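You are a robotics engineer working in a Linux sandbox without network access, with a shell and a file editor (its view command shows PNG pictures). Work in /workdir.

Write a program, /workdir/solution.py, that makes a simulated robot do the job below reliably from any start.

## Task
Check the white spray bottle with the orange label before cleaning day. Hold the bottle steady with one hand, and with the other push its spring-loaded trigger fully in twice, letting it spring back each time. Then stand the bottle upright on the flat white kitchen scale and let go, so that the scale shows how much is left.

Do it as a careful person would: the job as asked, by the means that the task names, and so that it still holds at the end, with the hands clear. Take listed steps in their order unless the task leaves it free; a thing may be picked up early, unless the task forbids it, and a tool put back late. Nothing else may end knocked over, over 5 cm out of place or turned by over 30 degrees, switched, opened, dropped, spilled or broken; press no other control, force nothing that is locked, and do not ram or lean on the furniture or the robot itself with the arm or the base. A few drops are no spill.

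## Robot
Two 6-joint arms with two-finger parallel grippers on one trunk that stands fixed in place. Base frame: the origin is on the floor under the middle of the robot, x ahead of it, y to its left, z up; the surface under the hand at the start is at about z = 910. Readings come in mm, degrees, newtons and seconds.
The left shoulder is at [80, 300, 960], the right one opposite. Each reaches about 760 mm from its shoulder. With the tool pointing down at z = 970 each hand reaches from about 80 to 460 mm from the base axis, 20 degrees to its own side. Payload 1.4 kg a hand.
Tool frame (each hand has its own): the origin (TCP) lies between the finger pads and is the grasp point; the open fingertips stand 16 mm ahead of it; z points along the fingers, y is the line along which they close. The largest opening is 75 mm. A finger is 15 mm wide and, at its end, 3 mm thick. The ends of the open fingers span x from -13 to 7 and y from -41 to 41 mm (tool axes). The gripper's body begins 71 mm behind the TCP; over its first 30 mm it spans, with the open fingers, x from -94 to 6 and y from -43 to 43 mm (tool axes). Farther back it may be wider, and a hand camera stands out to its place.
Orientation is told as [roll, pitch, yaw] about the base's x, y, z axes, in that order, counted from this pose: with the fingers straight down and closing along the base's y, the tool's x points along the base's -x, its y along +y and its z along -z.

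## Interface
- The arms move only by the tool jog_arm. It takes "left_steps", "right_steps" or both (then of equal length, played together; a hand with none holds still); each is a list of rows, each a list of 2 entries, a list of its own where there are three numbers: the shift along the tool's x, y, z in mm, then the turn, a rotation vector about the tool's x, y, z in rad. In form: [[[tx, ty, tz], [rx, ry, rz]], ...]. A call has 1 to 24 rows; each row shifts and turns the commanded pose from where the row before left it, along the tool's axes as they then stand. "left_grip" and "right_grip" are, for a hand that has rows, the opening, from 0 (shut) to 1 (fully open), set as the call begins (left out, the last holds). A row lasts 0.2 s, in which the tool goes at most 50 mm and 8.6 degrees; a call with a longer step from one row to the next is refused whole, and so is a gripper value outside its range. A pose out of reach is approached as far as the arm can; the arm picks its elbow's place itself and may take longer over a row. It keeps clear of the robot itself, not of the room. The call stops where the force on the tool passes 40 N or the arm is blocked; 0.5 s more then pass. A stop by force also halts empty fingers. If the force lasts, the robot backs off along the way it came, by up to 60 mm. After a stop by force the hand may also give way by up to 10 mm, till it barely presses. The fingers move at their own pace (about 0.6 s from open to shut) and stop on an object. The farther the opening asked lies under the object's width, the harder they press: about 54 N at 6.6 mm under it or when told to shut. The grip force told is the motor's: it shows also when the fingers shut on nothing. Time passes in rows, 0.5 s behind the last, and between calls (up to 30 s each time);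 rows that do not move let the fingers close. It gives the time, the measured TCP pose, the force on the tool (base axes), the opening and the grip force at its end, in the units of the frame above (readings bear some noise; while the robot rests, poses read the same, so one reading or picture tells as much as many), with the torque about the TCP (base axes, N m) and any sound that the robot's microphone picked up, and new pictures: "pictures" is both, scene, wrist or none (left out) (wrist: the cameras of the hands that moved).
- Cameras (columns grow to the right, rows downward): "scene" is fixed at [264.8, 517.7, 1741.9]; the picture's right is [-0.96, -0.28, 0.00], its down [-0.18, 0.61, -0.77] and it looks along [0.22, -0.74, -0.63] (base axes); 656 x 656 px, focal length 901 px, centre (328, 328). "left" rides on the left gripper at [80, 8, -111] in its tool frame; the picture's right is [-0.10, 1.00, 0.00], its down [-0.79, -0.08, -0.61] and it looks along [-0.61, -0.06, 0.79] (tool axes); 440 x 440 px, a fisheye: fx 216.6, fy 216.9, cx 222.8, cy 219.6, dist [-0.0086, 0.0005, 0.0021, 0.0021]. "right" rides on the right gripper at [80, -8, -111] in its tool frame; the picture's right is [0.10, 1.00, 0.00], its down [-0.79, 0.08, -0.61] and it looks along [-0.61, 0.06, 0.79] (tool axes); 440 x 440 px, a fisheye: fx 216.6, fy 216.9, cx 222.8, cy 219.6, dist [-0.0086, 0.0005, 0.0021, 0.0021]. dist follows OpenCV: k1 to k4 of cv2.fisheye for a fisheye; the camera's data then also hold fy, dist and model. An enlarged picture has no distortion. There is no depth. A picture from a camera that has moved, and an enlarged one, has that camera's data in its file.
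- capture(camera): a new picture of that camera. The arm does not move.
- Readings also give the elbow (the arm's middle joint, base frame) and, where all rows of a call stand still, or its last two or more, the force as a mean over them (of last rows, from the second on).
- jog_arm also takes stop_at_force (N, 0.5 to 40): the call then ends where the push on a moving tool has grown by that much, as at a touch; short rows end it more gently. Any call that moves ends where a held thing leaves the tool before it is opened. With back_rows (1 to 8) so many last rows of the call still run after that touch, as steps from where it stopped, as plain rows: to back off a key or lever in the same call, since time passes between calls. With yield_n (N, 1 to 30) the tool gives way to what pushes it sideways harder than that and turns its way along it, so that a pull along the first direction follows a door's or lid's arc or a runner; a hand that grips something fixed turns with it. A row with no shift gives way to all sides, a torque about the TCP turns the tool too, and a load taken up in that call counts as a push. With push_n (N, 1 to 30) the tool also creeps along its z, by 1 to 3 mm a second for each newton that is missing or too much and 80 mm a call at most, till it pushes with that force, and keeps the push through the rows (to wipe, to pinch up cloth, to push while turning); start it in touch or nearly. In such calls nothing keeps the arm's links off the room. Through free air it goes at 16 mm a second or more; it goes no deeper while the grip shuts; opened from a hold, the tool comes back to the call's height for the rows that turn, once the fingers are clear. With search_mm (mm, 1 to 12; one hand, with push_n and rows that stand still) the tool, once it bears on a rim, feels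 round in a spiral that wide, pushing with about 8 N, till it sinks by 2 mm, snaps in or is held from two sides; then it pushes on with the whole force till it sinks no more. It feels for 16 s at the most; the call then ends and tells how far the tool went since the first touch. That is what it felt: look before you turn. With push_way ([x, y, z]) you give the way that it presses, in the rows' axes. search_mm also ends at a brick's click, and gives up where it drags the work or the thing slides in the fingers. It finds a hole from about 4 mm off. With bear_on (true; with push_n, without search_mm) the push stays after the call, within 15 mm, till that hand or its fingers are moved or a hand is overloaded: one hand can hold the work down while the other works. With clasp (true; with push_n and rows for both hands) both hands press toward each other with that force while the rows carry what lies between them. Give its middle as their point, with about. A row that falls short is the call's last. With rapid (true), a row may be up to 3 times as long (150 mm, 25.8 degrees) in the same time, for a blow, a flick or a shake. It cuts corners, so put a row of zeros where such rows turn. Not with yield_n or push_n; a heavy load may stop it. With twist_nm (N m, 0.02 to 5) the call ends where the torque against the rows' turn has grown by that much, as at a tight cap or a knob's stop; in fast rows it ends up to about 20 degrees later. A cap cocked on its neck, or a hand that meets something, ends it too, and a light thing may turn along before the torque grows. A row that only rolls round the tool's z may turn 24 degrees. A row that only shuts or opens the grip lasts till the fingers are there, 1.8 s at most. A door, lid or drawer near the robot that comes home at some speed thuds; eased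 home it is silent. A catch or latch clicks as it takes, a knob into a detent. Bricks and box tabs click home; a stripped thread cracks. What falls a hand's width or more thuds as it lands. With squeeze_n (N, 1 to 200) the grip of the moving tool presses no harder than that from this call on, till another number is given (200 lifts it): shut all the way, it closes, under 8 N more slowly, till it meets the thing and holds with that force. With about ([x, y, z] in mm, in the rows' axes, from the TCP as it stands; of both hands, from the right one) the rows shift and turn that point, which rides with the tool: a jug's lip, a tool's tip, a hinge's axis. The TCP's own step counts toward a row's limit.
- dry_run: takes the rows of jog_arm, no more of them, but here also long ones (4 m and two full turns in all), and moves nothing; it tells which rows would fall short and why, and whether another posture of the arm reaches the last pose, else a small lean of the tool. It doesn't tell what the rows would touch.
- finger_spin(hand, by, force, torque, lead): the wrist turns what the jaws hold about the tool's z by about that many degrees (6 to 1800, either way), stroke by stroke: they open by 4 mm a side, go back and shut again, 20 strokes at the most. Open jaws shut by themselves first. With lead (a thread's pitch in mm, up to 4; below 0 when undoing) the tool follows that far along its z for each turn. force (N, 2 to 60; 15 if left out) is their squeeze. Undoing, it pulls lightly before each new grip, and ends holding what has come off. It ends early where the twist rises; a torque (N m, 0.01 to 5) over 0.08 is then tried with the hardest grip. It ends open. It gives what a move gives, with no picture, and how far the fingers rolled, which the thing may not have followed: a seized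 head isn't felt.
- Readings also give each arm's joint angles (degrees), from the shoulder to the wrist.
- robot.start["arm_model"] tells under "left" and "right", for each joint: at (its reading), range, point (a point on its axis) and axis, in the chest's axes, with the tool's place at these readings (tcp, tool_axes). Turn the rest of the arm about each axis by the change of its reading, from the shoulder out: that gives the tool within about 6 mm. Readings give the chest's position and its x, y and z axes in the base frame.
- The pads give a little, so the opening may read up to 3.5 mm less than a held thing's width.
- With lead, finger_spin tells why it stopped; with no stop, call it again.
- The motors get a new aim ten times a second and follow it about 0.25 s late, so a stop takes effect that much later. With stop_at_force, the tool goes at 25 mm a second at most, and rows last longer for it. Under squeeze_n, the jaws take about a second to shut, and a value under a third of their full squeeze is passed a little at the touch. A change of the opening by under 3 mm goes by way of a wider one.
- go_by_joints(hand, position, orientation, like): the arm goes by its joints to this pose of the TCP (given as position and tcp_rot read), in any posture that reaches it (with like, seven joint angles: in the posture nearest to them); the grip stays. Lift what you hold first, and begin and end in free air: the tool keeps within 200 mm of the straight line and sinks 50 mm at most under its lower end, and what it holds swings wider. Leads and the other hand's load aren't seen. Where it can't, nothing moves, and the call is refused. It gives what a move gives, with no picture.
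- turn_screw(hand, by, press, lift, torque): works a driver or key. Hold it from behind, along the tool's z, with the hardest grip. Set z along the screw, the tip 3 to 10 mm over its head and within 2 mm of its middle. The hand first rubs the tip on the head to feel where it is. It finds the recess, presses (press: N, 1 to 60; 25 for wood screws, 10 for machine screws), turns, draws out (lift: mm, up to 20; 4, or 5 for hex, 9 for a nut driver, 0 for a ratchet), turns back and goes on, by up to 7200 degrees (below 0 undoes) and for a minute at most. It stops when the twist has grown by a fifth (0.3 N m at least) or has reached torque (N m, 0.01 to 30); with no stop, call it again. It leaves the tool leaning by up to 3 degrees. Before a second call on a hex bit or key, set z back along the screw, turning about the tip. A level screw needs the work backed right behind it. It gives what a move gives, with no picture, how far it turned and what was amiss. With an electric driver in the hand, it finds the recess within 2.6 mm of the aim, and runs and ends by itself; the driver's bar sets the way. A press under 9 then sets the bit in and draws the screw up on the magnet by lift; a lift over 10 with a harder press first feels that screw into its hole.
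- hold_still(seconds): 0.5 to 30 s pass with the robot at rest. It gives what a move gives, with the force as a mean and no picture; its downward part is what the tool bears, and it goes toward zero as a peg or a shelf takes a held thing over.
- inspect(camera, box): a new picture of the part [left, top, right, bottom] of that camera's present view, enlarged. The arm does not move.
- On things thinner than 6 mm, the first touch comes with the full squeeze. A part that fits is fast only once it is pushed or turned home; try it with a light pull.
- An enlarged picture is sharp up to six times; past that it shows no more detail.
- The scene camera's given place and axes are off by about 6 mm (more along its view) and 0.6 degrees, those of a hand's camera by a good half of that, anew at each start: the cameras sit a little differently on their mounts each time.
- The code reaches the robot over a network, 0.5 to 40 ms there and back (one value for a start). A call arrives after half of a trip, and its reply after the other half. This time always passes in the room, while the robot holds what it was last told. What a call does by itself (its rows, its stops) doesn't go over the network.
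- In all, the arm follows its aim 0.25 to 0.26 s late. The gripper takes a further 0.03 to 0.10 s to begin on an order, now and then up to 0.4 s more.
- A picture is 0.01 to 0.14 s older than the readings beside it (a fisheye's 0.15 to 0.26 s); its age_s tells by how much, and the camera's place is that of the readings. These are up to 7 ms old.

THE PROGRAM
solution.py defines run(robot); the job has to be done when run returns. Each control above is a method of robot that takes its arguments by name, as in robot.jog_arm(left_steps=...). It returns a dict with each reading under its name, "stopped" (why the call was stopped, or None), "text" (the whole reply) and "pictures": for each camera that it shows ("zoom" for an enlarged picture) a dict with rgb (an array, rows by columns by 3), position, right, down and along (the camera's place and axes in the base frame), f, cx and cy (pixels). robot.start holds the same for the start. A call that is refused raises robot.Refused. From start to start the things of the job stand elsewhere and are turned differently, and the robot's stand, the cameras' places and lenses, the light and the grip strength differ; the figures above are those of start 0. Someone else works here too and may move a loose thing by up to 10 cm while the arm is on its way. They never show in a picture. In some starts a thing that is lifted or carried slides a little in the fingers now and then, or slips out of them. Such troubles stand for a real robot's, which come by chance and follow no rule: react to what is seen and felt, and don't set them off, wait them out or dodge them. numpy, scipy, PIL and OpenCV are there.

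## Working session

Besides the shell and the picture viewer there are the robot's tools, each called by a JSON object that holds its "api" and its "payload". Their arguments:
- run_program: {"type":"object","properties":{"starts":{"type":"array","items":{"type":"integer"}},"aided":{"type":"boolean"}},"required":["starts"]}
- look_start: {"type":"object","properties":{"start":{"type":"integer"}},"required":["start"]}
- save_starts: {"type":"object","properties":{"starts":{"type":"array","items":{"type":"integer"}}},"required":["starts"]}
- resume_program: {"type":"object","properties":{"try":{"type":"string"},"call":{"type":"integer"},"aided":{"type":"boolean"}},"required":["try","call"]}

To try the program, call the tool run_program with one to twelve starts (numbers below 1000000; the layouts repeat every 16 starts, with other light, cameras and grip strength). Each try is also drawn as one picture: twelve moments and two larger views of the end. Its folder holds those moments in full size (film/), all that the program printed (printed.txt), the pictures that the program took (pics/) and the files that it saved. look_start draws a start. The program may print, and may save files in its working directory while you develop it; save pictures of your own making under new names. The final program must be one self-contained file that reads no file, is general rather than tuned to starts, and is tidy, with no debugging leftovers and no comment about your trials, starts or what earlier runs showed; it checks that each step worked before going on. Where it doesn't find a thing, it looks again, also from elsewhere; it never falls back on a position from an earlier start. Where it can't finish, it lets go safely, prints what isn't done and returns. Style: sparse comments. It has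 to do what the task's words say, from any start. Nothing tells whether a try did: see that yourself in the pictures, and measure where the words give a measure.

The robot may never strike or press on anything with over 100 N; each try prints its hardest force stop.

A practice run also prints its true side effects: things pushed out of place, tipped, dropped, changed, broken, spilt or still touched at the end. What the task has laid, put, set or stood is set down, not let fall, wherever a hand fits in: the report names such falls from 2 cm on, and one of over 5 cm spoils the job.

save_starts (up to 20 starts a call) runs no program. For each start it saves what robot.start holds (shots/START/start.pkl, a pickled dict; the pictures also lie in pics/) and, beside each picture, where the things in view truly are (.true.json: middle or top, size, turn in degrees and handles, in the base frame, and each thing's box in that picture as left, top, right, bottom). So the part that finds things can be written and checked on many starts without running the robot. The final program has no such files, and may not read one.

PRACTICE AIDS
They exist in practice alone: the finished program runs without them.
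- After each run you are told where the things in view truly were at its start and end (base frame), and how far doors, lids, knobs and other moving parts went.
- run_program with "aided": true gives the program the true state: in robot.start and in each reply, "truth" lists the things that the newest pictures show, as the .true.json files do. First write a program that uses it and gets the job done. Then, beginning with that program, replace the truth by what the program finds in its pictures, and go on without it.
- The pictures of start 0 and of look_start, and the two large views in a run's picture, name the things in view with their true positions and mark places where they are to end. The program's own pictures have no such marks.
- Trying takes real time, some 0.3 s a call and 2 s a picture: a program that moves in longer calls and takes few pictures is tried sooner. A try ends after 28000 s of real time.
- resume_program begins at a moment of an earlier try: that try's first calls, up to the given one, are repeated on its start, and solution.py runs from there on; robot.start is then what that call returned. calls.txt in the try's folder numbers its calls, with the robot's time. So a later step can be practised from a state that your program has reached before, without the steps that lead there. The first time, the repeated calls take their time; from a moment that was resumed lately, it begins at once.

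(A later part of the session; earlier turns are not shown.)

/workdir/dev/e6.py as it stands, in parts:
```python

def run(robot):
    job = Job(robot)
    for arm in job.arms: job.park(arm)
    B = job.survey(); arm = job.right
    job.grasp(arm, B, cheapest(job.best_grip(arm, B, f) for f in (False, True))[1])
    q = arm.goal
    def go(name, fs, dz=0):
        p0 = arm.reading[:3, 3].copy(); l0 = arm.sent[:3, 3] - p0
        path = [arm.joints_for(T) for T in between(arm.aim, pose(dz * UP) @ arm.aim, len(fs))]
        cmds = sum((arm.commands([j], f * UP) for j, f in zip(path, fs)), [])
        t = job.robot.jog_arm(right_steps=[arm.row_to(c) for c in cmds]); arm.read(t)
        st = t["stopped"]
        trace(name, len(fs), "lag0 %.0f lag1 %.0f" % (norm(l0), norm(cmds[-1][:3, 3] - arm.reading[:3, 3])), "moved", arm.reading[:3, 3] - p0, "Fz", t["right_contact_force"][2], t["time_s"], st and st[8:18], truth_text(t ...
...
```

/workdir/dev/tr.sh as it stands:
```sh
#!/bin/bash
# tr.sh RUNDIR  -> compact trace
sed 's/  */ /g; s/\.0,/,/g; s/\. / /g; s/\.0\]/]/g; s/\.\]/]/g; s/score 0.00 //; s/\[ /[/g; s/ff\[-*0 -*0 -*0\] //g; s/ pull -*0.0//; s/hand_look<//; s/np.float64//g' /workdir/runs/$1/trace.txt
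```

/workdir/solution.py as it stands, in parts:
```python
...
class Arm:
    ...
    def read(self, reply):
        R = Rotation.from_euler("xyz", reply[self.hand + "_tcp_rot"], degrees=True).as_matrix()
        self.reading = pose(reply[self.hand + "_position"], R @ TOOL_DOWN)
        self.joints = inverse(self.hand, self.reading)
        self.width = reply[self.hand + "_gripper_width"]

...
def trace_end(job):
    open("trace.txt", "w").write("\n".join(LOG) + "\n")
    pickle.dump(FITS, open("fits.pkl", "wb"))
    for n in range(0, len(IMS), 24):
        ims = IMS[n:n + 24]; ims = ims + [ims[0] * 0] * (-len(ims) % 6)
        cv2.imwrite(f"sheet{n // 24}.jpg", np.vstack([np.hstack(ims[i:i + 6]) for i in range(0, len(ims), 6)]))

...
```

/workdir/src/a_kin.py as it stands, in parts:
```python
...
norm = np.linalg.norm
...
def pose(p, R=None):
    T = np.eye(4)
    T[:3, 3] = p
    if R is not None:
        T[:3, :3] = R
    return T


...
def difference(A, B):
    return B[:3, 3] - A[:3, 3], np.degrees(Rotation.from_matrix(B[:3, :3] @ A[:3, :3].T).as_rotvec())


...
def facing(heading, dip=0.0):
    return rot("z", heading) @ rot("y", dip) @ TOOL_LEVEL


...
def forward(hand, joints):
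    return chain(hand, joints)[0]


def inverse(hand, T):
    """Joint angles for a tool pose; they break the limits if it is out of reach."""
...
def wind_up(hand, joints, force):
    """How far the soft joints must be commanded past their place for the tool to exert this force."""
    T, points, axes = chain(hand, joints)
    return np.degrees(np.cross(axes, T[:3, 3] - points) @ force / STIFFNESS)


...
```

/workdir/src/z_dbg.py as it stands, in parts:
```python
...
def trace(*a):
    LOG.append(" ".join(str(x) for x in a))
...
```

{"api": "run_program", "payload": {"starts": [13], "aided": true}}

```text
start 13: the program crashed; ended at 83 s after 53 calls; force stops 0; side effects: spray is still touched; picture: runs/014_start13/film.png
truly, at the start (base frame, mm): spray bottle middle [583.0, 35.0, 1045.0], turned 35.0 degrees; spray bottle trigger middle [553.0, 13.0, 1135.0], turned to -0.0 degrees (shut 0.0, open 20.0); kitchen scale pan top [578.0, -256.0, 928.0], turned -90.0 degrees; kitchen scale tare button middle [474.0, -311.0, 929.0], slid to -0.0 (shut 0.0, open 2.0); washing machine power button middle [442.0, -292.0, 760.0], slid to -0.0 (shut 0.0, open 2.0); washing machine start button middle [442.0, -397.0, 760.0], slid to -0.0 (shut 0.0, open 2.0); washing machine program dial middle [434.0, -137.0, 776.0], turned to 0.0 degrees (shut 0.0, open 315.0); kitchen scale middle [560.0, -256.0, 919.0], turned -90.0 degrees; washing machine soap drawer middle [525.0, 44.0, 770.0], slid to 0.0 (shut 0.0, open 200.0)
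truly, at the end (base frame, mm): spray bottle middle [582.0, 34.0, 1045.0], turned 35.0 degrees; spray bottle trigger middle [552.0, 13.0, 1135.0], turned to -0.0 degrees (shut 0.0, open 20.0); kitchen scale pan top [578.0, -256.0, 928.0], turned -90.0 degrees; measuring jug middle [800.0, -87.0, 982.0], turned -120.0 degrees; washing machine soap drawer middle [525.0, 44.0, 770.0], slid to 0.0 (shut 0.0, open 200.0); kitchen scale middle [560.0, -256.0, 919.0], turned -90.0 degrees; bare soap bar middle [900.0, 94.0, 924.0], turned -180.0 degrees; washer inlet tap middle [923.0, -50.0, 1227.0], turned to 90.0 degrees (shut 0.0, open 90.0); washing machine program dial middle [434.0, -137.0, 776.0], turned to 0.0 degrees (shut 0.0, open 315.0); washer mains rocker middle [977.0, 120.0, 1193.0], turned to 7.0 degrees (shut -7.0, open 7.0)
truly, parts that move: spray bottle trigger turns from 0 (shut) to 20 (open) degrees: -0 at the start, -0 to -0 on the way, -0 at the end; kitchen scale tare button slides from 0 (shut) to 2 (open) mm: -0 at the start, -0 to -0 on the way, -0 at the end; washing machine power button slides from 0 (shut) to 2 (open) mm: -0 at the start, -0 to -0 on the way, -0 at the end; washing machine start button slides from 0 (shut) to 2 (open) mm: -0 at the start, -0 to -0 on the way, -0 at the end; washing machine program dial turns from 0 (shut) to 315 (open) degrees: 0 at the start, 0 to 0 on the way, 0 at the end; washing machine soap drawer slides from 0 (shut) to 200 (open) mm: 0 at the start, 0 to 0 on the way, 0 at the end; washer inlet tap turns from 0 (shut) to 90 (open) degrees: 90 at the start, 90 to 90 on the way, 90 at the end; washer mains rocker turns from -7 (shut) to 7 (open) degrees: 7 at the start, 7 to 7 on the way, 7 at the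 end
Traceback (most recent call last):
  File "solution.py", line 1050, in run
    if go("up", [3, 6, 9], 10) and go(" up", [9] * 1, 6) and go(" still", [9] * (1, 3, 12)[k]) and go(" creep", [9] * (1, 3, 12)[k], 2):
       ~~^^^^^^^^^^^^^^^^^^^^^
  File "solution.py", line 1030, in go
    t = job.robot.jog_arm(right_steps=[arm.row_to(c) for c in cmds]); arm.read(t)
Refused: row 1 steps farther than a row can; nothing moved
```

```bash
cd /workdir && dev/tr.sh 014_start13 | grep -v '^[0-9]'
```

```text
sed: can't read /workdir/runs/014_start13/trace.txt: No such file or directory
```

```bash
cd /workdir && python - <<'E'
s=open('dev/e6.py').read()
s=s.replace("[3, 6, 9], 10","[2.2, 4.5, 6.8, 9], 10").replace("def run(robot):","def run(robot):\n    try: run2(robot)\n    finally: trace_end(0)\n\ndef run2(robot):")
open('dev/e6.py','w').write(s)
E
cat src/*.py dev/e6.py > solution.py
```

```text
(no output)
```

{"api": "run_program", "payload": {"starts": [13], "aided": true}}

```text
start 13: the program ran to its end; ended at 90 s after 57 calls; force stops 0; side effects: spray is still touched; picture: runs/015_start13/film.png
truly, at the start (base frame, mm): spray bottle middle [583.0, 35.0, 1045.0], turned 35.0 degrees; spray bottle trigger middle [553.0, 13.0, 1135.0], turned to -0.0 degrees (shut 0.0, open 20.0); kitchen scale pan top [578.0, -256.0, 928.0], turned -90.0 degrees; kitchen scale tare button middle [474.0, -311.0, 929.0], slid to -0.0 (shut 0.0, open 2.0); washing machine power button middle [442.0, -292.0, 760.0], slid to -0.0 (shut 0.0, open 2.0); washing machine start button middle [442.0, -397.0, 760.0], slid to -0.0 (shut 0.0, open 2.0); washing machine program dial middle [434.0, -137.0, 776.0], turned to 0.0 degrees (shut 0.0,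 open 315.0); kitchen scale middle [560.0, -256.0, 919.0], turned -90.0 degrees; washing machine soap drawer middle [525.0, 44.0, 770.0], slid to 0.0 (shut 0.0, open 200.0)
truly, at the end (base frame, mm): spray bottle middle [584.0, 38.0, 1045.0], turned 36.0 degrees; spray bottle trigger middle [554.0, 16.0, 1135.0], turned to -0.0 degrees (shut 0.0, open 20.0); kitchen scale pan top [578.0, -256.0, 928.0], turned -90.0 degrees; measuring jug middle [800.0, -87.0, 982.0], turned -120.0 degrees; washing machine soap drawer middle [525.0, 44.0, 770.0], slid to 0.0 (shut 0.0, open 200.0); kitchen scale middle [560.0, -256.0, 919.0], turned -90.0 degrees; bare soap bar middle [900.0, 94.0, 924.0], turned -180.0 degrees; washer inlet tap middle [923.0, -50.0, 1227.0], turned to 90.0 degrees (shut 0.0, open 90.0); washing machine program dial middle [434.0, -137.0, 776.0], turned to 0.0 degrees (shut 0.0, open 315.0); washer mains rocker middle [977.0, 120.0, 1193.0], turned to 7.0 degrees (shut -7.0, open 7.0)
truly, parts that move: spray bottle trigger turns from 0 (shut) to 20 (open) degrees: -0 at the start, -0 to -0 on the way, -0 at the end; kitchen scale tare button slides from 0 (shut) to 2 (open) mm: -0 at the start, -0 to -0 on the way, -0 at the end; washing machine power button slides from 0 (shut) to 2 (open) mm: -0 at the start, -0 to -0 on the way, -0 at the end; washing machine start button slides from 0 (shut) to 2 (open) mm: -0 at the start, -0 to -0 on the way, -0 at the end; washing machine program dial turns from 0 (shut) to 315 (open) degrees: 0 at the start, 0 to 0 on the way, 0 at the end; washing machine soap drawer slides from 0 (shut) to 200 (open) mm: 0 at the start, 0 to 0 on the way, 0 at the end; washer inlet tap turns from 0 (shut) to 90 (open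) degrees: 90 at the start, 90 to 90 on the way, 90 at the end; washer mains rocker turns from -7 (shut) to 7 (open) degrees: 7 at the start, 7 to 7 on the way, 7 at the end
```

```bash
cd /workdir && dev/tr.sh 015_start13 | grep -v '^[0-9]'
```

```text
ramp-1.5 3 lag0 4 lag1 21 moved [0.3 0.5 -0.7] Fz 1.4 22.4 None i -145 tilt 0 foot 910 pull 
 still 12 lag0 21 lag1 21 moved [0.1 0 0 ] Fz 1.4 25.3 None i -145 tilt 0 foot 910 pull 
 creep 12 lag0 21 lag1 22 moved [1.1 0.4 -0.1] Fz 1.2 28.2 None i -145 tilt 0 foot 910 pull 
ramp-3 3 lag0 3 lag1 40 moved [0.2 0.4 -2 ] Fz 3.3 30.0 None i -145 tilt 0 foot 910 pull 
 still 12 lag0 40 lag1 40 moved [0.1 0 0.1] Fz 2.9 33.0 None i -145 tilt 0 foot 910 pull 
 creep 12 lag0 40 lag1 43 moved [0.4 -0.6 -0.2] Fz 3.9 35.9 None i -145 tilt 0 foot 910 pull 
ramp-5 3 lag0 5 lag1 65 moved [-1.2 2.4 -2.8] Fz 5.3 37.9 None i -145 tilt 0 foot 910 pull 
 still 12 lag0 65 lag1 65 moved [0.2 -0.2 0.1] Fz 4.4 40.8 None i -145 tilt 0 foot 910 pull 
 creep 12 lag0 65 lag1 71 moved [-0.1 0.7 -0.2] Fz 4.6 43.7 None i -145 tilt 0 foot 910 pull 
ramp-8 3 lag0 3 lag1 102 moved [0.1 1.5 -4.8] Fz 7.3 45.8 None i -145 tilt 0 foot 910 pull 
 still 12 lag0 102 lag1 102 moved [0.1 0 0 ] Fz 6.6 48.7 None i -145 tilt 0 foot 910 pull 
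 creep 12 lag0 102 lag1 117 moved [0.4 -2 4.8] Fz 0.4 52.1 in row 12 i -145 tilt 0 foot 910 pull 
 !! None ['stops so far: 1']
ramp3 3 lag0 4 lag1 41 moved [-0.8 0.8 2.1] Fz -4.0 54.1 None i -144 tilt 0 foot 910 pull 
 still 12 lag0 41 lag1 41 moved [0 0 -0.2] Fz -3.5 57.0 None i -144 tilt 0 foot 910 pull 
 creep 12 lag0 41 lag1 45 moved [0.2 -0.3 0 ] Fz -4.1 60.0 None i -144 tilt 0 foot 910 pull 
 !! None ['stops so far: 1']
ramp5 3 lag0 4 lag1 67 moved [-0.8 -1.2 2.9] Fz -4.1 62.0 None i -144 tilt 0 foot 910 pull 
 still 12 lag0 67 lag1 67 moved [-0.3 0.2 0.1] Fz -4.4 64.9 None i -144 tilt 0 foot 910 pull 
 creep 12 lag0 67 lag1 73 moved [0 -0.1 0.3] Fz -5.9 67.8 None i -144 tilt 0 foot 910 pull 
 !! None ['stops so far: 1']
ramp6.5 3 lag0 3 lag1 89 moved [0.4 -0.2 -0.3] Fz 0.0 70.4 in row 3 ( i -144 tilt 0 foot 910 pull 
 !! None ['stops so far: 2']
ramp-8 4 lag0 2 lag1 104 moved [1.7 1.3 -0.1] Fz -0.6 73.1 in row 4 ( i -144 tilt 1 foot 910 pull 
 !! None ['stops so far: 3']
ramp-8 6 lag0 1 lag1 106 moved [-0.4 0 -0.2] Fz 0.4 76.2 in row 6 ( i -144 tilt 0 foot 910 pull 
 !! None ['stops so far: 4']
ramp-8 12 lag0 5 lag1 101 moved [0.5 0.1 -0.3] Fz -0.4 80.6 in row 12 i -144 tilt 0 foot 910 pull 
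 !! None ['stops so far: 5']
up 4 lag0 2 lag1 138 moved [-1.8 -1.1 0.6] Fz 0.0 83.4 in row 4 ( i -144 tilt 0 foot 910 pull 
 !! None ['stops so far: 6']
up 4 lag0 6 lag1 138 moved [-1.4 -2.7 -0.2] Fz -1.4 86.1 in row 4 ( i -144 tilt 1 foot 910 pull 
 !! None ['stops so far: 7']
up 4 lag0 3 lag1 137 moved [-3.6 -0.1 1.3] Fz -3.5 89.0 in row 4 ( i -144 tilt 2 foot 909 pull 
 !! None ['stops so far: 8']
```

```bash
cd /workdir && dev/tr.sh 013_start2 | tail -4; dev/tr.sh 013_start13 | tail -2; for s in 1 9 8 2; do echo == $s; dev/tr.sh 013_start$s | grep -E 'lift|bear|carry|set_down' | grep -v '#' | sed 's/ | T.*foot/ foot/; s/ sc .*//; s/<[a-z_]*//; s/\]\[[^]]*\]/]/' ; done | head -70
```

```text
scale [532 -156] 0 0.68
 #28 scene scene_look<weigh score 0.95 share 0.83 head[550.2 -154.4 1168.4] phi -134.8 tilt 0.3 | T [552, -147, 1078] phi -134 tilt 0 foot 943 pull -0.0 sc [537, -150]
100.9 set_down<weigh r [551 -155 1116] az 36 e[-0 0.4 -1.1][-0.3 0.4 0 ] ff[0 0 7.8] F[0 -1 -1] w29.9 | T [551, -147, 1063] phi -134 tilt 0 foot 928 sc [537, -150]
 !! stopped in row 5 (right hand): the arm was blocked; the commanded pose is now the measured one ['stops so far: 1', 'stopped in row 5 (right hand): the arm was blocked; the commanded pose is now the measured one']
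24.2 lift<carry r [591 36 1100] az 35 e[0.5 -0.6 1.3][0 -0.2 -0.3] ff[0 0 7] F[-2 -0 -0] w30.9 | T [583, 35, 1045] phi -145 tilt 0 foot 910 sc [560, -256]
 !! stopped in row 5 (right hand): the arm was blocked; the commanded pose is now the measured one ['stops so far: 1', 'stopped in row 5 (right hand): the arm was blocked; the commanded pose is now the measured one']
== 1
81.7 lift r [553 8 1104] az 70 e[0.7 0.6 2.6] ff[0 0 7] F[1 1 -8] w32.4 foot 910
82.7 lift r [554 9 1105] az 70 e[0.5 1.1 -8 ] ff[0 0 7] F[2 0 -12] w32.4 foot 909
83.6 bear r [554 9 1106] az 70 e[0.1 1.1 -7.1] ff[0 0 7.7] F[-1 -1 -11] w32.4 foot 910
84.5 bear r [553 8 1110] az 70 e[-0.5 0.4 -3.1] ff[0 0 8.3] F[1 0 -10] w32.4 foot 915
85.8 lift r [554 8 1133] az 70 e[-0.3 0.3 -1.1] ff[0 0 8.3] F[6 1 -10] w32.4 foot 938
88.3 carry r [561 -59 1137] az 59 e[-0 -0 3.4] ff[0 0 8.3] F[7 2 -7] w32.4 foot 943
90.8 carry r [568 -127 1137] az 48 e[0.9 -0.8 3.6] ff[0 0 8.3] F[7 1 -8] w32.4 foot 943
93.3 carry r [573 -193 1138] az 36 e[-0.9 -0.4 5.3] ff[0 0 8.3] F[6 0 -8] w32.4 foot 944
94.2 bear r [573 -193 1137] az 36 e[-0.7 -0.6 4.1] ff[0 0 7.9] F[-1 1 -8] w32.4 foot 943
96.8 carry r [581 -259 1133] az 25 e[0.6 -0.1 -0.6] ff[0 0 7.9] F[5 -1 -8] w32.4 foot 939
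99.5 set_down r [579 -259 1121] az 26 e[-2.1 0.6 4.7] ff[0 0 7.9] F[0 1 -5] w32.4 foot 927
101.8 set_down r [579 -259 1119] az 25 e[-1.7 0.7 2.7] F[-2 1 -1] w32.4 foot 927
== 9
21.6 lift r [518 -68 1099] az -3 e[2 -0.8 0.4] ff[0 0 7] F[-0 0 -7] w29.5 foot 910
22.5 lift r [519 -67 1101] az -3 e[1.4 -0.9 -9.2] ff[0 0 7] F[-4 -2 -12] w29.5 foot 909
23.5 bear r [519 -67 1103] az -3 e[1.6 -1 -7.5] ff[0 0 7.8] F[-2 -0 -12] w29.5 foot 911
24.4 bear r [518 -69 1109] az -3 e[0.4 -2.3 -0.9] ff[0 0 8.5] F[0 0 -10] w29.5 foot 918
25.4 lift r [518 -68 1121] az -4 e[0.8 -1.4 3.3] ff[0 0 8.5] F[0 0 -11] w29.5 foot 930
27.6 carry r [519 -64 1126] az 22 e[0.1 -0.8 8.4] ff[0 0 8.5] F[3 3 -8] w29.5 foot 934
28.6 bear r [519 -64 1122] az 23 e[-0.4 -0.6 4.1] ff[0 0 7.9] F[3 2 -6] w29.5 foot 930
30.7 carry r [518 -61 1110] az 44 e[-0.9 -0 -4.2] ff[0 0 7.9] F[-5 -2 -8] w29.5 foot 916
33.0 carry r [520 -57 1115] az 71 e[-0.4 -1.1 0.3] ff[0 0 7.9] F[-7 -2 -7] w29.5 foot 922
34.9 set_down r [519 -58 1101] az 71 e[-1.1 -0.9 4.1] ff[0 0 7.9] F[-1 1 -5] w29.5 foot 909
37.3 set_down r [519 -58 1099] az 71 e[-1 -0.7 2 ] F[-2 1 1] w29.5 foot 909
73.1 lift r [520 -60 1101] az 71 e[0.2 -2.2 3.8] ff[0 0 7.9] F[-1 1 -5] w29.5 foot 909
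74.2 lift r [521 -62 1109] az 70 e[-0.1 -1.9 -1 ] ff[0 0 7.9] F[1 -0 -11] w29.5 foot 916
75.6 lift r [522 -62 1132] az 70 e[0.7 -1.6 -1 ] ff[0 0 7.9] F[-0 -0 -11] w29.5 foot 939
78.1 carry r [526 -122 1134] az 57 e[0.6 -1.5 0.5] ff[0 0 7.9] F[6 0 -8] w29.5 foot 942
80.7 carry r [527 -183 1133] az 45 e[-1.4 -0.8 1.6] ff[0 0 7.9] F[6 -0 -7] w29.5 foot 942
82.9 carry r [530 -244 1136] az 32 e[-1.6 -1.3 3.6] ff[0 0 7.9] F[8 -0 -8] w29.5 foot 944
85.5 carry r [533 -307 1138] az 19 e[0 -1.7 3.7] ff[0 0 7.9] F[5 -0 -6] w29.5 foot 948
86.5 settle r [533 -307 1135] az 19 e[-0.3 -1.7 0.6] ff[0 0 7.9] F[5 -1 -4] w29.5 foot 945
88.9 set_down r [532 -307 1118] az 19 e[-1.3 -0 1.7] ff[0 0 7.9] F[0 0 -4] w29.5 foot 928
91.3 set_down r [532 -305 1115] az 19 e[-1.2 1.6 -0.5] F[1 -1 1] w29.5 foot 928
== 8
26.2 lift l [545 185 1102] az -44 e[1.4 0 3.1] ff[0 0 7] F[0 0 -9] w29.6 foot 910
27.5 lift l [545 188 1105] az -43 e[-0.3 1.6 -6.4] ff[0 0 7] F[-6 -1 -10] w29.6 foot 909
28.4 bear l [545 188 1106] az -43 e[0 1.6 -4.9] ff[0 0 7.6] F[1 0 -11] w29.6 foot 910
29.4 bear l [545 189 1109] az -43 e[0.3 2 -1.9] ff[0 0 8] F[-2 0 -12] w29.6 foot 913
30.1 lift l [545 189 1109] az -43 e[0.3 2 -1.3] ff[0 0 8] F[1 -0 -10] w29.6 foot 914
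32.7 carry l [552 123 1111] az -66 e[-0.8 -1.2 0.8] ff[0 0 8] F[-4 1 -8] w29.6 foot 919
35.2 carry l [561 61 1113] az -90 e[0.8 -0.1 5 ] ff[0 0 8] F[-11 -3 -7] w29.6 foot 926
36.5 settle l [561 61 1113] az -90 e[0.1 -0.2 4.1] ff[0 0 8] F[-4 -2 -6] w29.6 foot 925
37.4 settle l [560 61 1112] az -90 e[-0.2 -0.2 3.7] ff[0 0 8] F[-0 -1 -5] w29.6 foot 924
38.8 set_down l [562 60 1098] az -89 e[1.7 -1 0.5] ff[0 0 8] F[-4 -1 -5] w29.6 foot 909
41.1 set_down l [559 60 1095] az -90 e[-0.8 -0.8 -2.3] F[1 -1 0] w29.6 foot 909
108.6 lift r [560 51 1103] az 79 e[1.3 -2.7 3.4] ff[0 0 8] F[-6 -2 -7] w29.7 foot 910
110.2 lift r [561 50 1101] az 79 e[1.8 -2.2 -11 ] ff[0 0 8] F[-0 -1 0] w29.7 foot 909
== 2
80.7 lift r [587 63 1104] az 81 e[0.9 0.3 4.2] ff[0 0 7] F[-3 -2 -7] w29.9 foot 910
81.8 lift r [588 64 1105] az 80 e[1 0.7 -8 ] ff[0 0 7] F[-10 -4 -9] w29.9 foot 909
82.8 bear r [589 65 1106] az 80 e[1.3 1.1 -6.7] ff[0 0 7.7] F[5 1 -9] w29.9 foot 910
83.7 bear r [589 65 1107] az 80 e[1.2 1.4 -5.6] ff[0 0 8.2] F[-12 -4 -10] w29.9 foot 912
84.9 bear r [589 63 1110] az 80 e[2 -0.1 -2.7] ff[0 0 8.7] F[12 4 -10] w29.9 foot 914
86.4 lift r [588 64 1136] az 80 e[0.9 0.3 -0.2] ff[0 0 8.7] F[-9 -4 -12] w29.9 foot 941
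88.8 carry r [579 10 1139] az 70 e[0.9 0.8 2.6] ff[0 0 8.7] F[7 2 -8] w29.9 foot 945
91.1 carry r [569 -46 1141] az 58 e[0.2 -0.2 4.6] ff[0 0 8.7] F[7 2 -8] w29.9 foot 947
93.4 carry r [559 -101 1142] az 47 e[-0.6 0.5 6.5] ff[0 0 8.7] F[4 0 -9] w29.9 foot 949
94.4 bear r [559 -101 1140] az 47 e[-0.5 -0.2 5.1] ff[0 0 8.2] F[3 1 -7] w29.9 foot 948
95.3 bear r [559 -101 1139] az 47 e[-0.8 -0.3 3.7] ff[0 0 7.8] F[4 1 -7] w29.9 foot 947
97.6 carry r [551 -155 1135] az 36 e[0.7 0.6 -0.2] ff[0 0 7.8] F[4 2 -10] w29.9 foot 943
100.9 set_down r [551 -155 1116] az 36 e[-0 0.4 -1.1] ff[0 0 7.8] F[0 -1 -1] w29.9 foot 928
```

```bash
cd /workdir && cat > dev/t8.py <<'E'
import re,glob
exec(open('src/a_kin.py').read());np.set_printoptions(precision=1,suppress=True,linewidth=200)
V=lambda s:np.array(s.split(),float)
R=[]
for f in glob.glob('runs/01[123]_*/trace.txt'):
    L=open(f).read().splitlines()+['']
    for l,n in zip(L,L[1:]):
        for m in re.finditer(r' ([lr]) \[(.*?)\] az (\S+) e\[(.*?)\]\[(.*?)\] ff\[(.*?)\] F\[(.*?)\]',l):
            h='left' if m[1]=='l' else 'right';ff=V(m[6])
            if not ff.any():continue
            b='blocked' in n and h in n
            T=pose(V(m[2]),facing(float(m[3]),-10));G=pose(-V(m[4]))@T
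            q=inverse(h,G);w=wind_up(h,q,ff);d,r=difference(T,forward(h,q+w))
            R.append((norm(d),f"{'B' if b else ' '} {f[5:16]} {l.split()[1][:8]:8} {h[0]} d {norm(d):.0f} r {norm(r):.1f} {w} foot {re.search('foot (...)',l)[1]} Fz {V(m[7])[2]} |F| {norm(V(m[7])):.0f}"))
for r in sorted(R)[::-1]:
    if r[0]>60 and (int(r[1].split('foot ')[1][:3])<916 or 'set' in r[1]):print(r[1])
E
python dev/t8.py
```

```text
B 011_start6/ press<wo r d 176 r 31.8 [10.7  2.4  2.1  6.4 17.4  4.4] foot 910 Fz 2.0 |F| 3
  011_start6/ press<wo r d 128 r 25.3 [ 8.8  1.9  1.7  4.9 13.5  3.4] foot 910 Fz 6.0 |F| 19
B 013_start15 lift<car r d 107 r 14.8 [ 0.  -3.5 -2.4 -9.  -0.6 -0. ] foot 909 Fz 0.0 |F| 2
B 013_start0/ lift<car l d 105 r 16.1 [ 0.  -3.5 -2.7 -9.8  1.3 -0. ] foot 909 Fz -1.0 |F| 1
  011_start6/ press<wo r d 102 r 19.9 [ 7.   1.5  1.3  3.9 10.7  2.7] foot 910 Fz 5.0 |F| 17
  012_start6/ press<wo r d 95 r 18.4 [6.5 1.4 1.2 3.6 9.8 2.5] foot 910 Fz 4.0 |F| 14
  013_start0/ bear<lif l d 94 r 16.1 [ 0.  -3.5 -2.7 -9.8  1.3  0. ] foot 915 Fz -10.0 |F| 11
B 013_start13 lift<car r d 93 r 15.2 [ 0.  -3.  -2.4 -9.8 -0.1  0. ] foot 910 Fz -0.0 |F| 2
  012_start6/ press<wo r d 93 r 18.3 [6.5 1.4 1.2 3.5 9.8 2.5] foot 910 Fz 4.0 |F| 14
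  013_start0/ bear<lif l d 93 r 15.1 [ 0.  -3.3 -2.5 -9.2  1.2 -0. ] foot 911 Fz -10.0 |F| 12
  013_start15 lift<car r d 92 r 14.7 [ 0.  -3.5 -2.4 -8.9 -0.7  0. ] foot 910 Fz -8.0 |F| 14
B 013_start4/ bear<lif l d 91 r 14.6 [ 0.  -2.7 -2.4 -9.4 -0.8  0. ] foot 909 Fz -1.0 |F| 2
  013_start0/ bear<lif l d 88 r 14.2 [ 0.  -3.1 -2.4 -8.7  1.2  0. ] foot 909 Fz -10.0 |F| 10
  013_start2/ bear<lif r d 86 r 14.4 [ 0.  -3.8 -2.5 -7.9 -2.3  0. ] foot 914 Fz -10.0 |F| 16
  012_start6/ set_down r d 85 r 15.4 [  0.   -2.8  -2.6 -10.1  -0.7   0. ] foot 928 Fz -5.0 |F| 5
B 013_start8/ lift<car r d 84 r 13.2 [ 0.  -3.3 -2.3 -7.4 -2.1 -0. ] foot 909 Fz 0.0 |F| 1
  012_start6/ lift<car r d 84 r 10.4 [ 0.  -2.6 -1.8 -5.9 -1.3 -0. ] foot 915 Fz -12.0 |F| 15
  013_start2/ bear<lif r d 84 r 13.6 [ 0.  -3.5 -2.4 -7.5 -2.2 -0. ] foot 912 Fz -10.0 |F| 16
B 013_start2/ set_down r d 83 r 15.2 [ 0.  -2.7 -2.5 -9.9 -0.7  0. ] foot 928 Fz -1.0 |F| 1
  011_start6/ press<wo r d 83 r 15.9 [5.6 1.2 1.1 3.1 8.6 2.2] foot 910 Fz 3.0 |F| 12
  013_start1/ press<wo l d 83 r 16.9 [-6.2  1.5  1.1  3.6 -8.6 -2.2] foot 910 Fz 4.0 |F| 15
  013_start1/ press<wo l d 82 r 16.7 [-6.2  1.4  1.   3.6 -8.5 -2.2] foot 910 Fz 5.0 |F| 15
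  013_start0/ lift<car l d 82 r 13.1 [ 0.  -2.9 -2.2 -8.   1.1 -0. ] foot 910 Fz -9.0 |F| 9
  013_start4/ lift<car l d 81 r 13.6 [ 0.  -2.5 -2.2 -8.8 -0.7 -0. ] foot 909 Fz -13.0 |F| 13
  013_start2/ bear<lif r d 80 r 12.8 [ 0.  -3.3 -2.3 -7.  -2.1  0. ] foot 910 Fz -9.0 |F| 10
  013_start1/ bear<lif r d 80 r 14.3 [ 0.  -3.2 -2.5 -8.5 -1.7  0. ] foot 915 Fz -10.0 |F| 10
  013_start1/ bear<lif r d 79 r 13.3 [ 0.  -3.  -2.3 -7.9 -1.6  0. ] foot 910 Fz -11.0 |F| 11
  013_start9/ bear<lif r d 79 r 13.9 [ 0.  -2.7 -2.4 -8.8  1.2 -0. ] foot 911 Fz -12.0 |F| 12
  013_start9/ settle<c r d 79 r 15.1 [  0.   -2.5  -2.6 -10.   -0.8  -0. ] foot 945 Fz -4.0 |F| 6
  013_start1/ set_down r d 78 r 15.3 [ 0.  -2.8 -2.5 -9.9 -0.8  0. ] foot 927 Fz -5.0 |F| 5
  013_start2/ press<wo l d 77 r 15.5 [-5.8  1.8  0.9  4.1 -7.1 -1.8] foot 910 Fz 5.0 |F| 14
  013_start2/ press<wo l d 77 r 15.4 [-5.8  1.8  0.9  4.  -7.2 -1.8] foot 910 Fz 4.0 |F| 15
  013_start9/ set_down r d 77 r 15.0 [  0.   -2.5  -2.5 -10.   -0.8  -0. ] foot 928 Fz -4.0 |F| 4
  013_start2/ lift<car r d 75 r 11.6 [ 0.  -3.  -2.1 -6.4 -1.9 -0. ] foot 909 Fz -9.0 |F| 14
  013_start9/ lift<car r d 73 r 12.5 [ 0.  -2.4 -2.1 -7.9  1.1  0. ] foot 909 Fz -12.0 |F| 13
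  013_start1/ lift<car r d 73 r 12.1 [ 0.  -2.7 -2.1 -7.2 -1.5  0. ] foot 909 Fz -12.0 |F| 12
  013_start8/ bear<lif l d 73 r 14.1 [ 0.  -2.7 -2.4 -9.   1.3 -0. ] foot 913 Fz -12.0 |F| 12
  013_start8/ bear<lif l d 73 r 13.4 [ 0.  -2.5 -2.3 -8.5  1.2 -0. ] foot 910 Fz -11.0 |F| 11
  013_start8/ lift<car l d 72 r 14.1 [ 0.  -2.7 -2.4 -9.   1.3  0. ] foot 914 Fz -10.0 |F| 10
  013_start0/ lift<car l d 72 r 13.1 [ 0.  -2.9 -2.2 -8.   1.1  0. ] foot 910 Fz -6.0 |F| 6
  013_start4/ lift<car l d 71 r 13.6 [ 0.  -2.5 -2.2 -8.8 -0.7  0. ] foot 910 Fz -6.0 |F| 6
  013_start9/ press<wo r d 71 r 15.4 [5.5 1.4 1.1 3.7 7.7 1.9] foot 909 Fz 2.0 |F| 15
  013_start9/ press<wo r d 70 r 15.4 [5.5 1.5 1.1 3.8 7.6 1.9] foot 909 Fz 4.0 |F| 15
  013_start8/ lift<car r d 70 r 13.2 [ 0.  -3.3 -2.3 -7.5 -2.1 -0. ] foot 910 Fz -7.0 |F| 9
  013_start8/ lift<car l d 69 r 12.4 [ 0.  -2.3 -2.1 -7.9  1.1 -0. ] foot 909 Fz -10.0 |F| 12
  013_start2/ press<wo r d 64 r 7.7 [ 5.5 -1.1 -1.2 -2.8  0.6  0.6] foot 910 Fz -2.0 |F| 17
  013_start9/ lift<car r d 63 r 12.4 [ 0.  -2.4 -2.1 -7.9  1.1  0. ] foot 910 Fz -7.0 |F| 7
  013_start2/ press<wo r d 62 r 7.5 [ 5.5 -1.2 -1.2 -2.8  0.2  0.6] foot 910 Fz -3.0 |F| 17
  013_start1/ lift<car r d 62 r 12.0 [ 0.  -2.7 -2.1 -7.1 -1.5  0. ] foot 910 Fz -8.0 |F| 8
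  013_start2/ lift<car r d 61 r 11.5 [ 0.  -3.  -2.  -6.3 -2.  -0. ] foot 910 Fz -7.0 |F| 8
```

```bash
cd /workdir && cat build.sh && cat src/a_kin.py && cat src/c_arm.py
```

```text
#!/bin/bash
# ./build.sh -> debug build; ./build.sh final -> tidy build
cd /workdir
if [ "$1" = final ]; then cat src/[a-d]_*.py | grep -v '#DBG' > solution.py; else cat src/*.py > solution.py; fi
python -c "import ast;exec(open('solution.py').read())" && wc -l solution.py
"""Push a spray bottle's trigger twice while the other hand holds it, then stand it on the kitchen scale.

Lengths are in mm, angles in degrees, forces in newtons; poses are 4 x 4 matrices.
"""
from collections import namedtuple
from functools import cached_property

import cv2
import numpy as np
from scipy.optimize import least_squares
from scipy.spatial import ConvexHull
from scipy.spatial.transform import Rotation

COUNTER = 910.0
UP = np.array([0.0, 0, 1])
norm = np.linalg.norm


class Setback(Exception):
    """A step has not worked."""


# ---------------------------------------------------------------- geometry

def rot(axis, angle):
    c, s = np.cos(np.radians(angle)), np.sin(np.radians(angle))
    return np.array({"x": [[1, 0, 0], [0, c, -s], [0, s, c]],
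                     "y": [[c, 0, s], [0, 1, 0], [-s, 0, c]],
                     "z": [[c, -s, 0], [s, c, 0], [0, 0, 1]]}[axis])


def turn_by(vector):
    return Rotation.from_rotvec(np.radians(vector)).as_matrix()


def pose(p, R=None):
    T = np.eye(4)
    T[:3, 3] = p
    if R is not None:
        T[:3, :3] = R
    return T


def inv(T):
    return pose(-T[:3, :3].T @ T[:3, 3], T[:3, :3].T)


def apply(T, points):
    return np.asarray(points, float) @ T[:3, :3].T + T[:3, 3]


def unit(v):
    return v / norm(v, axis=-1, keepdims=True)


def wrap(angle):
    return (angle + 180.0) % 360.0 - 180.0


def azimuth(v):
    return np.degrees(np.arctan2(v[1], v[0]))


def tilt(T):
    return np.degrees(np.arccos(np.clip(T[2, 2], -1, 1)))


def upright(xy, level, heading):
    return pose([xy[0], xy[1], level], rot("z", heading))


def difference(A, B):
    return B[:3, 3] - A[:3, 3], np.degrees(Rotation.from_matrix(B[:3, :3] @ A[:3, :3].T).as_rotvec())


def count_steps(A, B, mm, degrees):
    shift, turn = difference(A, B)
    return int(max(norm(shift) / mm, norm(turn) / degrees)) + 1


def between(A, B, n):
    shift, turn = difference(A, B)
    return [pose(A[:3, 3] + shift * k / n, turn_by(turn * k / n) @ A[:3, :3]) for k in range(1, n + 1)]


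# ---------------------------------------------------------------- the arms' mechanics

SIDE = {"left": 1, "right": -1}
TOOL_DOWN = np.diag([-1.0, 1.0, -1.0])
TOOL_LEVEL = np.array([[0.0, 0, 1], [0, 1, 0], [-1, 0, 0]])
LINKS = [("z", 0, (20, 0, 0)), ("y", 0, (0, 0, 264)), ("y", -90, (245, 0, 60)),
         ("y", 0, (74, 0, 0)), ("z", 0, (0, 0, 0)), ("x", 0, (166.3, 0, -44))]
LOW = np.array([-120.0, -30, 20, -87, -86, -116])
HIGH = np.array([120.0, 110, 173, 87.5, 86, 116])
STIFFNESS = np.array([80e3, 80e3, 80e3, 10e3, 10e3, 10e3])  # N mm per radian
FRICTION = np.array([0.22, 0.7, 0.45, 0.45, 0.35, 0.4])  # degrees by which a moving joint trails


def facing(heading, dip=0.0):
    return rot("z", heading) @ rot("y", dip) @ TOOL_LEVEL


def shoulder(hand):
    return np.array([60.0, 300 * SIDE[hand], 960])


def chain(hand, joints):
    """The tool's pose, and a point on each joint's axis with its direction."""
    p, R, points, axes = shoulder(hand), np.eye(3), [], []
    for angle, (axis, zero, link) in zip(joints, LINKS):
        points.append(p)
        axes.append(R[:, "xyz".index(axis)])
        R = R @ rot(axis, angle + zero)
        p = p + R @ link
    return pose(p, R @ TOOL_LEVEL), np.array(points), np.array(axes)


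def forward(hand, joints):
    return chain(hand, joints)[0]


def inverse(hand, T):
    """Joint angles for a tool pose; they break the limits if it is out of reach."""
    R = T[:3, :3]
    wrist = apply(T, [-44, 0, -166.3]) - shoulder(hand)
    swivel = azimuth(wrist)
    z = rot("z", -swivel) @ R[:, 2]
    yaw = np.degrees(np.arcsin(np.clip(z[1], -1, 1)))
    dip = azimuth([z[0], -z[2]])
    roll = azimuth(((rot("z", swivel) @ rot("y", dip) @ rot("z", yaw)).T @ R)[1:, 1])
    out, _, up = rot("z", -swivel) @ wrist - [20, 0, 0] - rot("y", dip) @ [74, 0, 0]
    a, b, d = 264.0, np.hypot(245, 60), np.hypot(out, up)
    cosines = (a * a + d * d - b * b) / (2 * a * d), (d * d - a * a - b * b) / (2 * a * b)
    rise, bend = np.degrees(np.arccos(np.clip(cosines, -1, 1)))
    lean, elbow = azimuth([up, out]) - rise, bend + azimuth([245, 60])
    return np.array([swivel, lean, elbow, wrap(dip - lean - elbow + 90), yaw, roll])


def wind_up(hand, joints, force):
    """How far the soft joints must be commanded past their place for the tool to exert this force."""
    T, points, axes = chain(hand, joints)
    return np.degrees(np.cross(axes, T[:3, 3] - points) @ force / STIFFNESS)


def finger_blocks(width):
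    """The corners of the fingers' convex pieces in the tool frame."""
    waist = [(6, 0, -11), (6, 7.8, -11), (-24, 0, -11)]
    end = [(6, 0, 15), (6, 3.3, 16), (-4, 0, 15), (-4, 3.3, 15), (-12, 0, 6)]
    root = [(6, 0, -58), (6, 27, -58), (-53, 0, -58)]
    return [(np.array(waist + part) + [0, width / 2, 0]) * [1, side, 1] for side in (-1, 1) for part in (end, root)]


# ---------------------------------------------------------------- moving and looking

class Arm:
    """Where one arm is, where it should be, and what must be commanded to get it there."""

    def __init__(self, hand, start):
        self.hand = hand
        self.read(start)
        self.restart()
        self.mount = inv(self.reading) @ View(start["pictures"][hand]).T
        self.camera_shift = None
        self.offsets = np.zeros(6)  # true joint angles less their readings
        self.drift = np.zeros(3)  # to the places that the scene camera gives
        self.sightings = []

    def read(self, reply):
        R = Rotation.from_euler("xyz", reply[self.hand + "_tcp_rot"], degrees=True).as_matrix()
        self.reading = pose(reply[self.hand + "_position"], R @ TOOL_DOWN)
        self.joints = inverse(self.hand, self.reading)
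        self.width = reply[self.hand + "_gripper_width"]

    def restart(self):
        self.sent, self.goal = self.reading, self.joints
        self.force, self.lead, self.trim = np.zeros(3), np.zeros(6), np.zeros(6)

    def place(self, joints):
        return pose(self.drift) @ forward(self.hand, joints + self.offsets)

    def joints_for(self, T):
        return inverse(self.hand, pose(-self.drift) @ T) - self.offsets

    @property
    def tool(self):
        return self.place(self.joints)

    @property
    def aim(self):
        return self.place(self.goal)

    def strain(self, T, force=(0, 0, 0)):
        """A cost that passes 1 where a joint comes within about 12 degrees of its limit."""
        joints = self.joints_for(T)
        both = np.array([joints, joints + wind_up(self.hand, joints, force)])
        margin = np.minimum(both - LOW, HIGH - both).min(0) / [1, 1, 2.5, 1, 1, 1]
        return np.exp((12 - margin) / 5).sum()

    def calibrate(self, in_tool, level):
        """Learn the joints' offsets from sightings of the bottle standing upright at a known level."""
        self.sightings.append((self.joints, in_tool, level))

        def misfit(offsets):
            out = list(offsets / [1.3, 1.3, 1.3, 2.5, 2.5, 2.5])
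            for joints, seen, z in self.sightings:
                B = forward(self.hand, joints + offsets) @ seen
                out += [(apply(B, HEAD)[2] - HEAD[2] - z) / 2, B[0, 2] / 0.015, B[1, 2] / 0.015]
            return out

        self.offsets = least_squares(misfit, self.offsets, loss="soft_l1", f_scale=2).x

    def line(self, T, mm=15, degrees=4):
        return [self.joints_for(P) for P in between(self.aim, T, count_steps(self.aim, T, mm, degrees))]

    def commands(self, path, force=None):
        """Poses to command for a path of joint angles, along which the exerted force changes to a new value."""
        forces = np.linspace(self.force, self.force if force is None else force, len(path) + 1)[1:]
        out = []
        for joints, self.force in zip(path, forces):
            self.lead = np.clip(self.lead + 2 * (joints - self.goal), -FRICTION, FRICTION)
            self.goal = joints
            wound = joints + wind_up(self.hand, joints, self.force) + self.lead + self.trim
            out.append(forward(self.hand, np.clip(wound, LOW, HIGH)))
        return out

    def row_to(self, T):
        step, self.sent = inv(self.sent) @ T, T
        return [step[:3, 3].tolist(), Rotation.from_matrix(step[:3, :3]).as_rotvec().tolist()]


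class Rig:
    """The robot's arms and cameras."""

    def __init__(self, robot):
        self.robot = robot
        self.arms = self.left, self.right = Arm("left", robot.start), Arm("right", robot.start)

    def other(self, arm):
        return self.right if arm is self.left else self.left

    def send(self, commands, rest=0, **options):
        """Play lists of commanded poses, one for each arm that moves."""
        rows = {arm: [] for arm in commands}
        for poses in zip(*commands.values()):
            n = max(count_steps(arm.sent, T, 45, 8) for arm, T in zip(commands, poses))
            for arm, T in zip(commands, poses):
                rows[arm] += [arm.row_to(P) for P in between(arm.sent, T, n)]
        rows = {arm.hand + "_steps": steps + [[[0, 0, 0], [0, 0, 0]]] * rest for arm, steps in rows.items()}
        for i in range(0, max(map(len, rows.values())), 24):
            reply = self.robot.jog_arm(**{key: steps[i:i + 24] for key, steps in rows.items()}, **options)
            for arm in self.arms:
                arm.read(reply)
            trace_move(self, commands, reply)  #DBG
            if reply["stopped"]:
                for arm in commands:
                    arm.restart()
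                raise Setback(f"a move was stopped ({reply['stopped']})")

    def move(self, arm, path, force=None, rest=0, grip=None):
        options = {} if grip is None else {arm.hand + "_grip": grip}
        self.send({arm: arm.commands(path, force)}, rest, **options)

    def swing(self, arm, T, grip=None):
        """Go through free air by the joints."""
        joints = np.clip(arm.joints_for(T), LOW, HIGH)
        n = max(int(np.abs(joints - arm.goal).max() / 6) + 1, count_steps(arm.aim, T, 30, 6))
        arm.trim = np.zeros(6)
        self.move(arm, np.linspace(arm.goal, joints, n + 1)[1:], np.zeros(3), 2, grip)
        if np.abs(arm.goal - arm.joints).max() > 2.5:
            arm.restart()
            self.move(arm, [joints], rest=2)

    def settle(self, arm, tolerance=1.5):
        """Work off what friction has left of a move."""
        for _ in range(5):
            if norm(difference(arm.tool, arm.aim)[0]) < tolerance:
                return
            miss = arm.goal - arm.joints
            arm.lead = np.clip(arm.lead + 0.5 * miss, -FRICTION, FRICTION)
            arm.trim = np.clip(arm.trim + 0.5 * miss, -2, 2)
            self.move(arm, [arm.goal], rest=1)

    def set_grip(self, arm, opening):
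        self.move(arm, [arm.goal], rest=4, grip=opening)

    def overview(self):
        return View(self.robot.capture(camera="scene")["pictures"]["scene"])

    def zoom(self, centre, half, arm=None):
        """An enlarged picture of the room around a point, from a hand's camera or else the scene camera."""
        camera = arm.hand if arm else "scene"
        whole = View(self.robot.start["pictures"][camera])
        if arm:
            base = arm.tool @ pose(np.zeros(3) if arm.camera_shift is None else arm.camera_shift)
            whole.T = base @ arm.mount
        across, down, _ = sight_axes(whole.eye, centre)
        px = whole.project(centre + half * np.array([across, -across, down, -down]))
        size = np.array(whole.rgb.shape[1::-1])
        side = np.clip(np.ptp(px, axis=0).max(), 24, size.min())
        corner = np.clip(px.mean(0) - side / 2, 0, size - side)
        reply = self.robot.inspect(camera=camera, box=[int(v) for v in (*corner, *(corner + side))])
        view = View(reply["pictures"]["zoom"])
        if arm:
            view.T = base @ inv(arm.reading) @ view.T
        trace_zoom(self, view, reply)  #DBG
        return view
```

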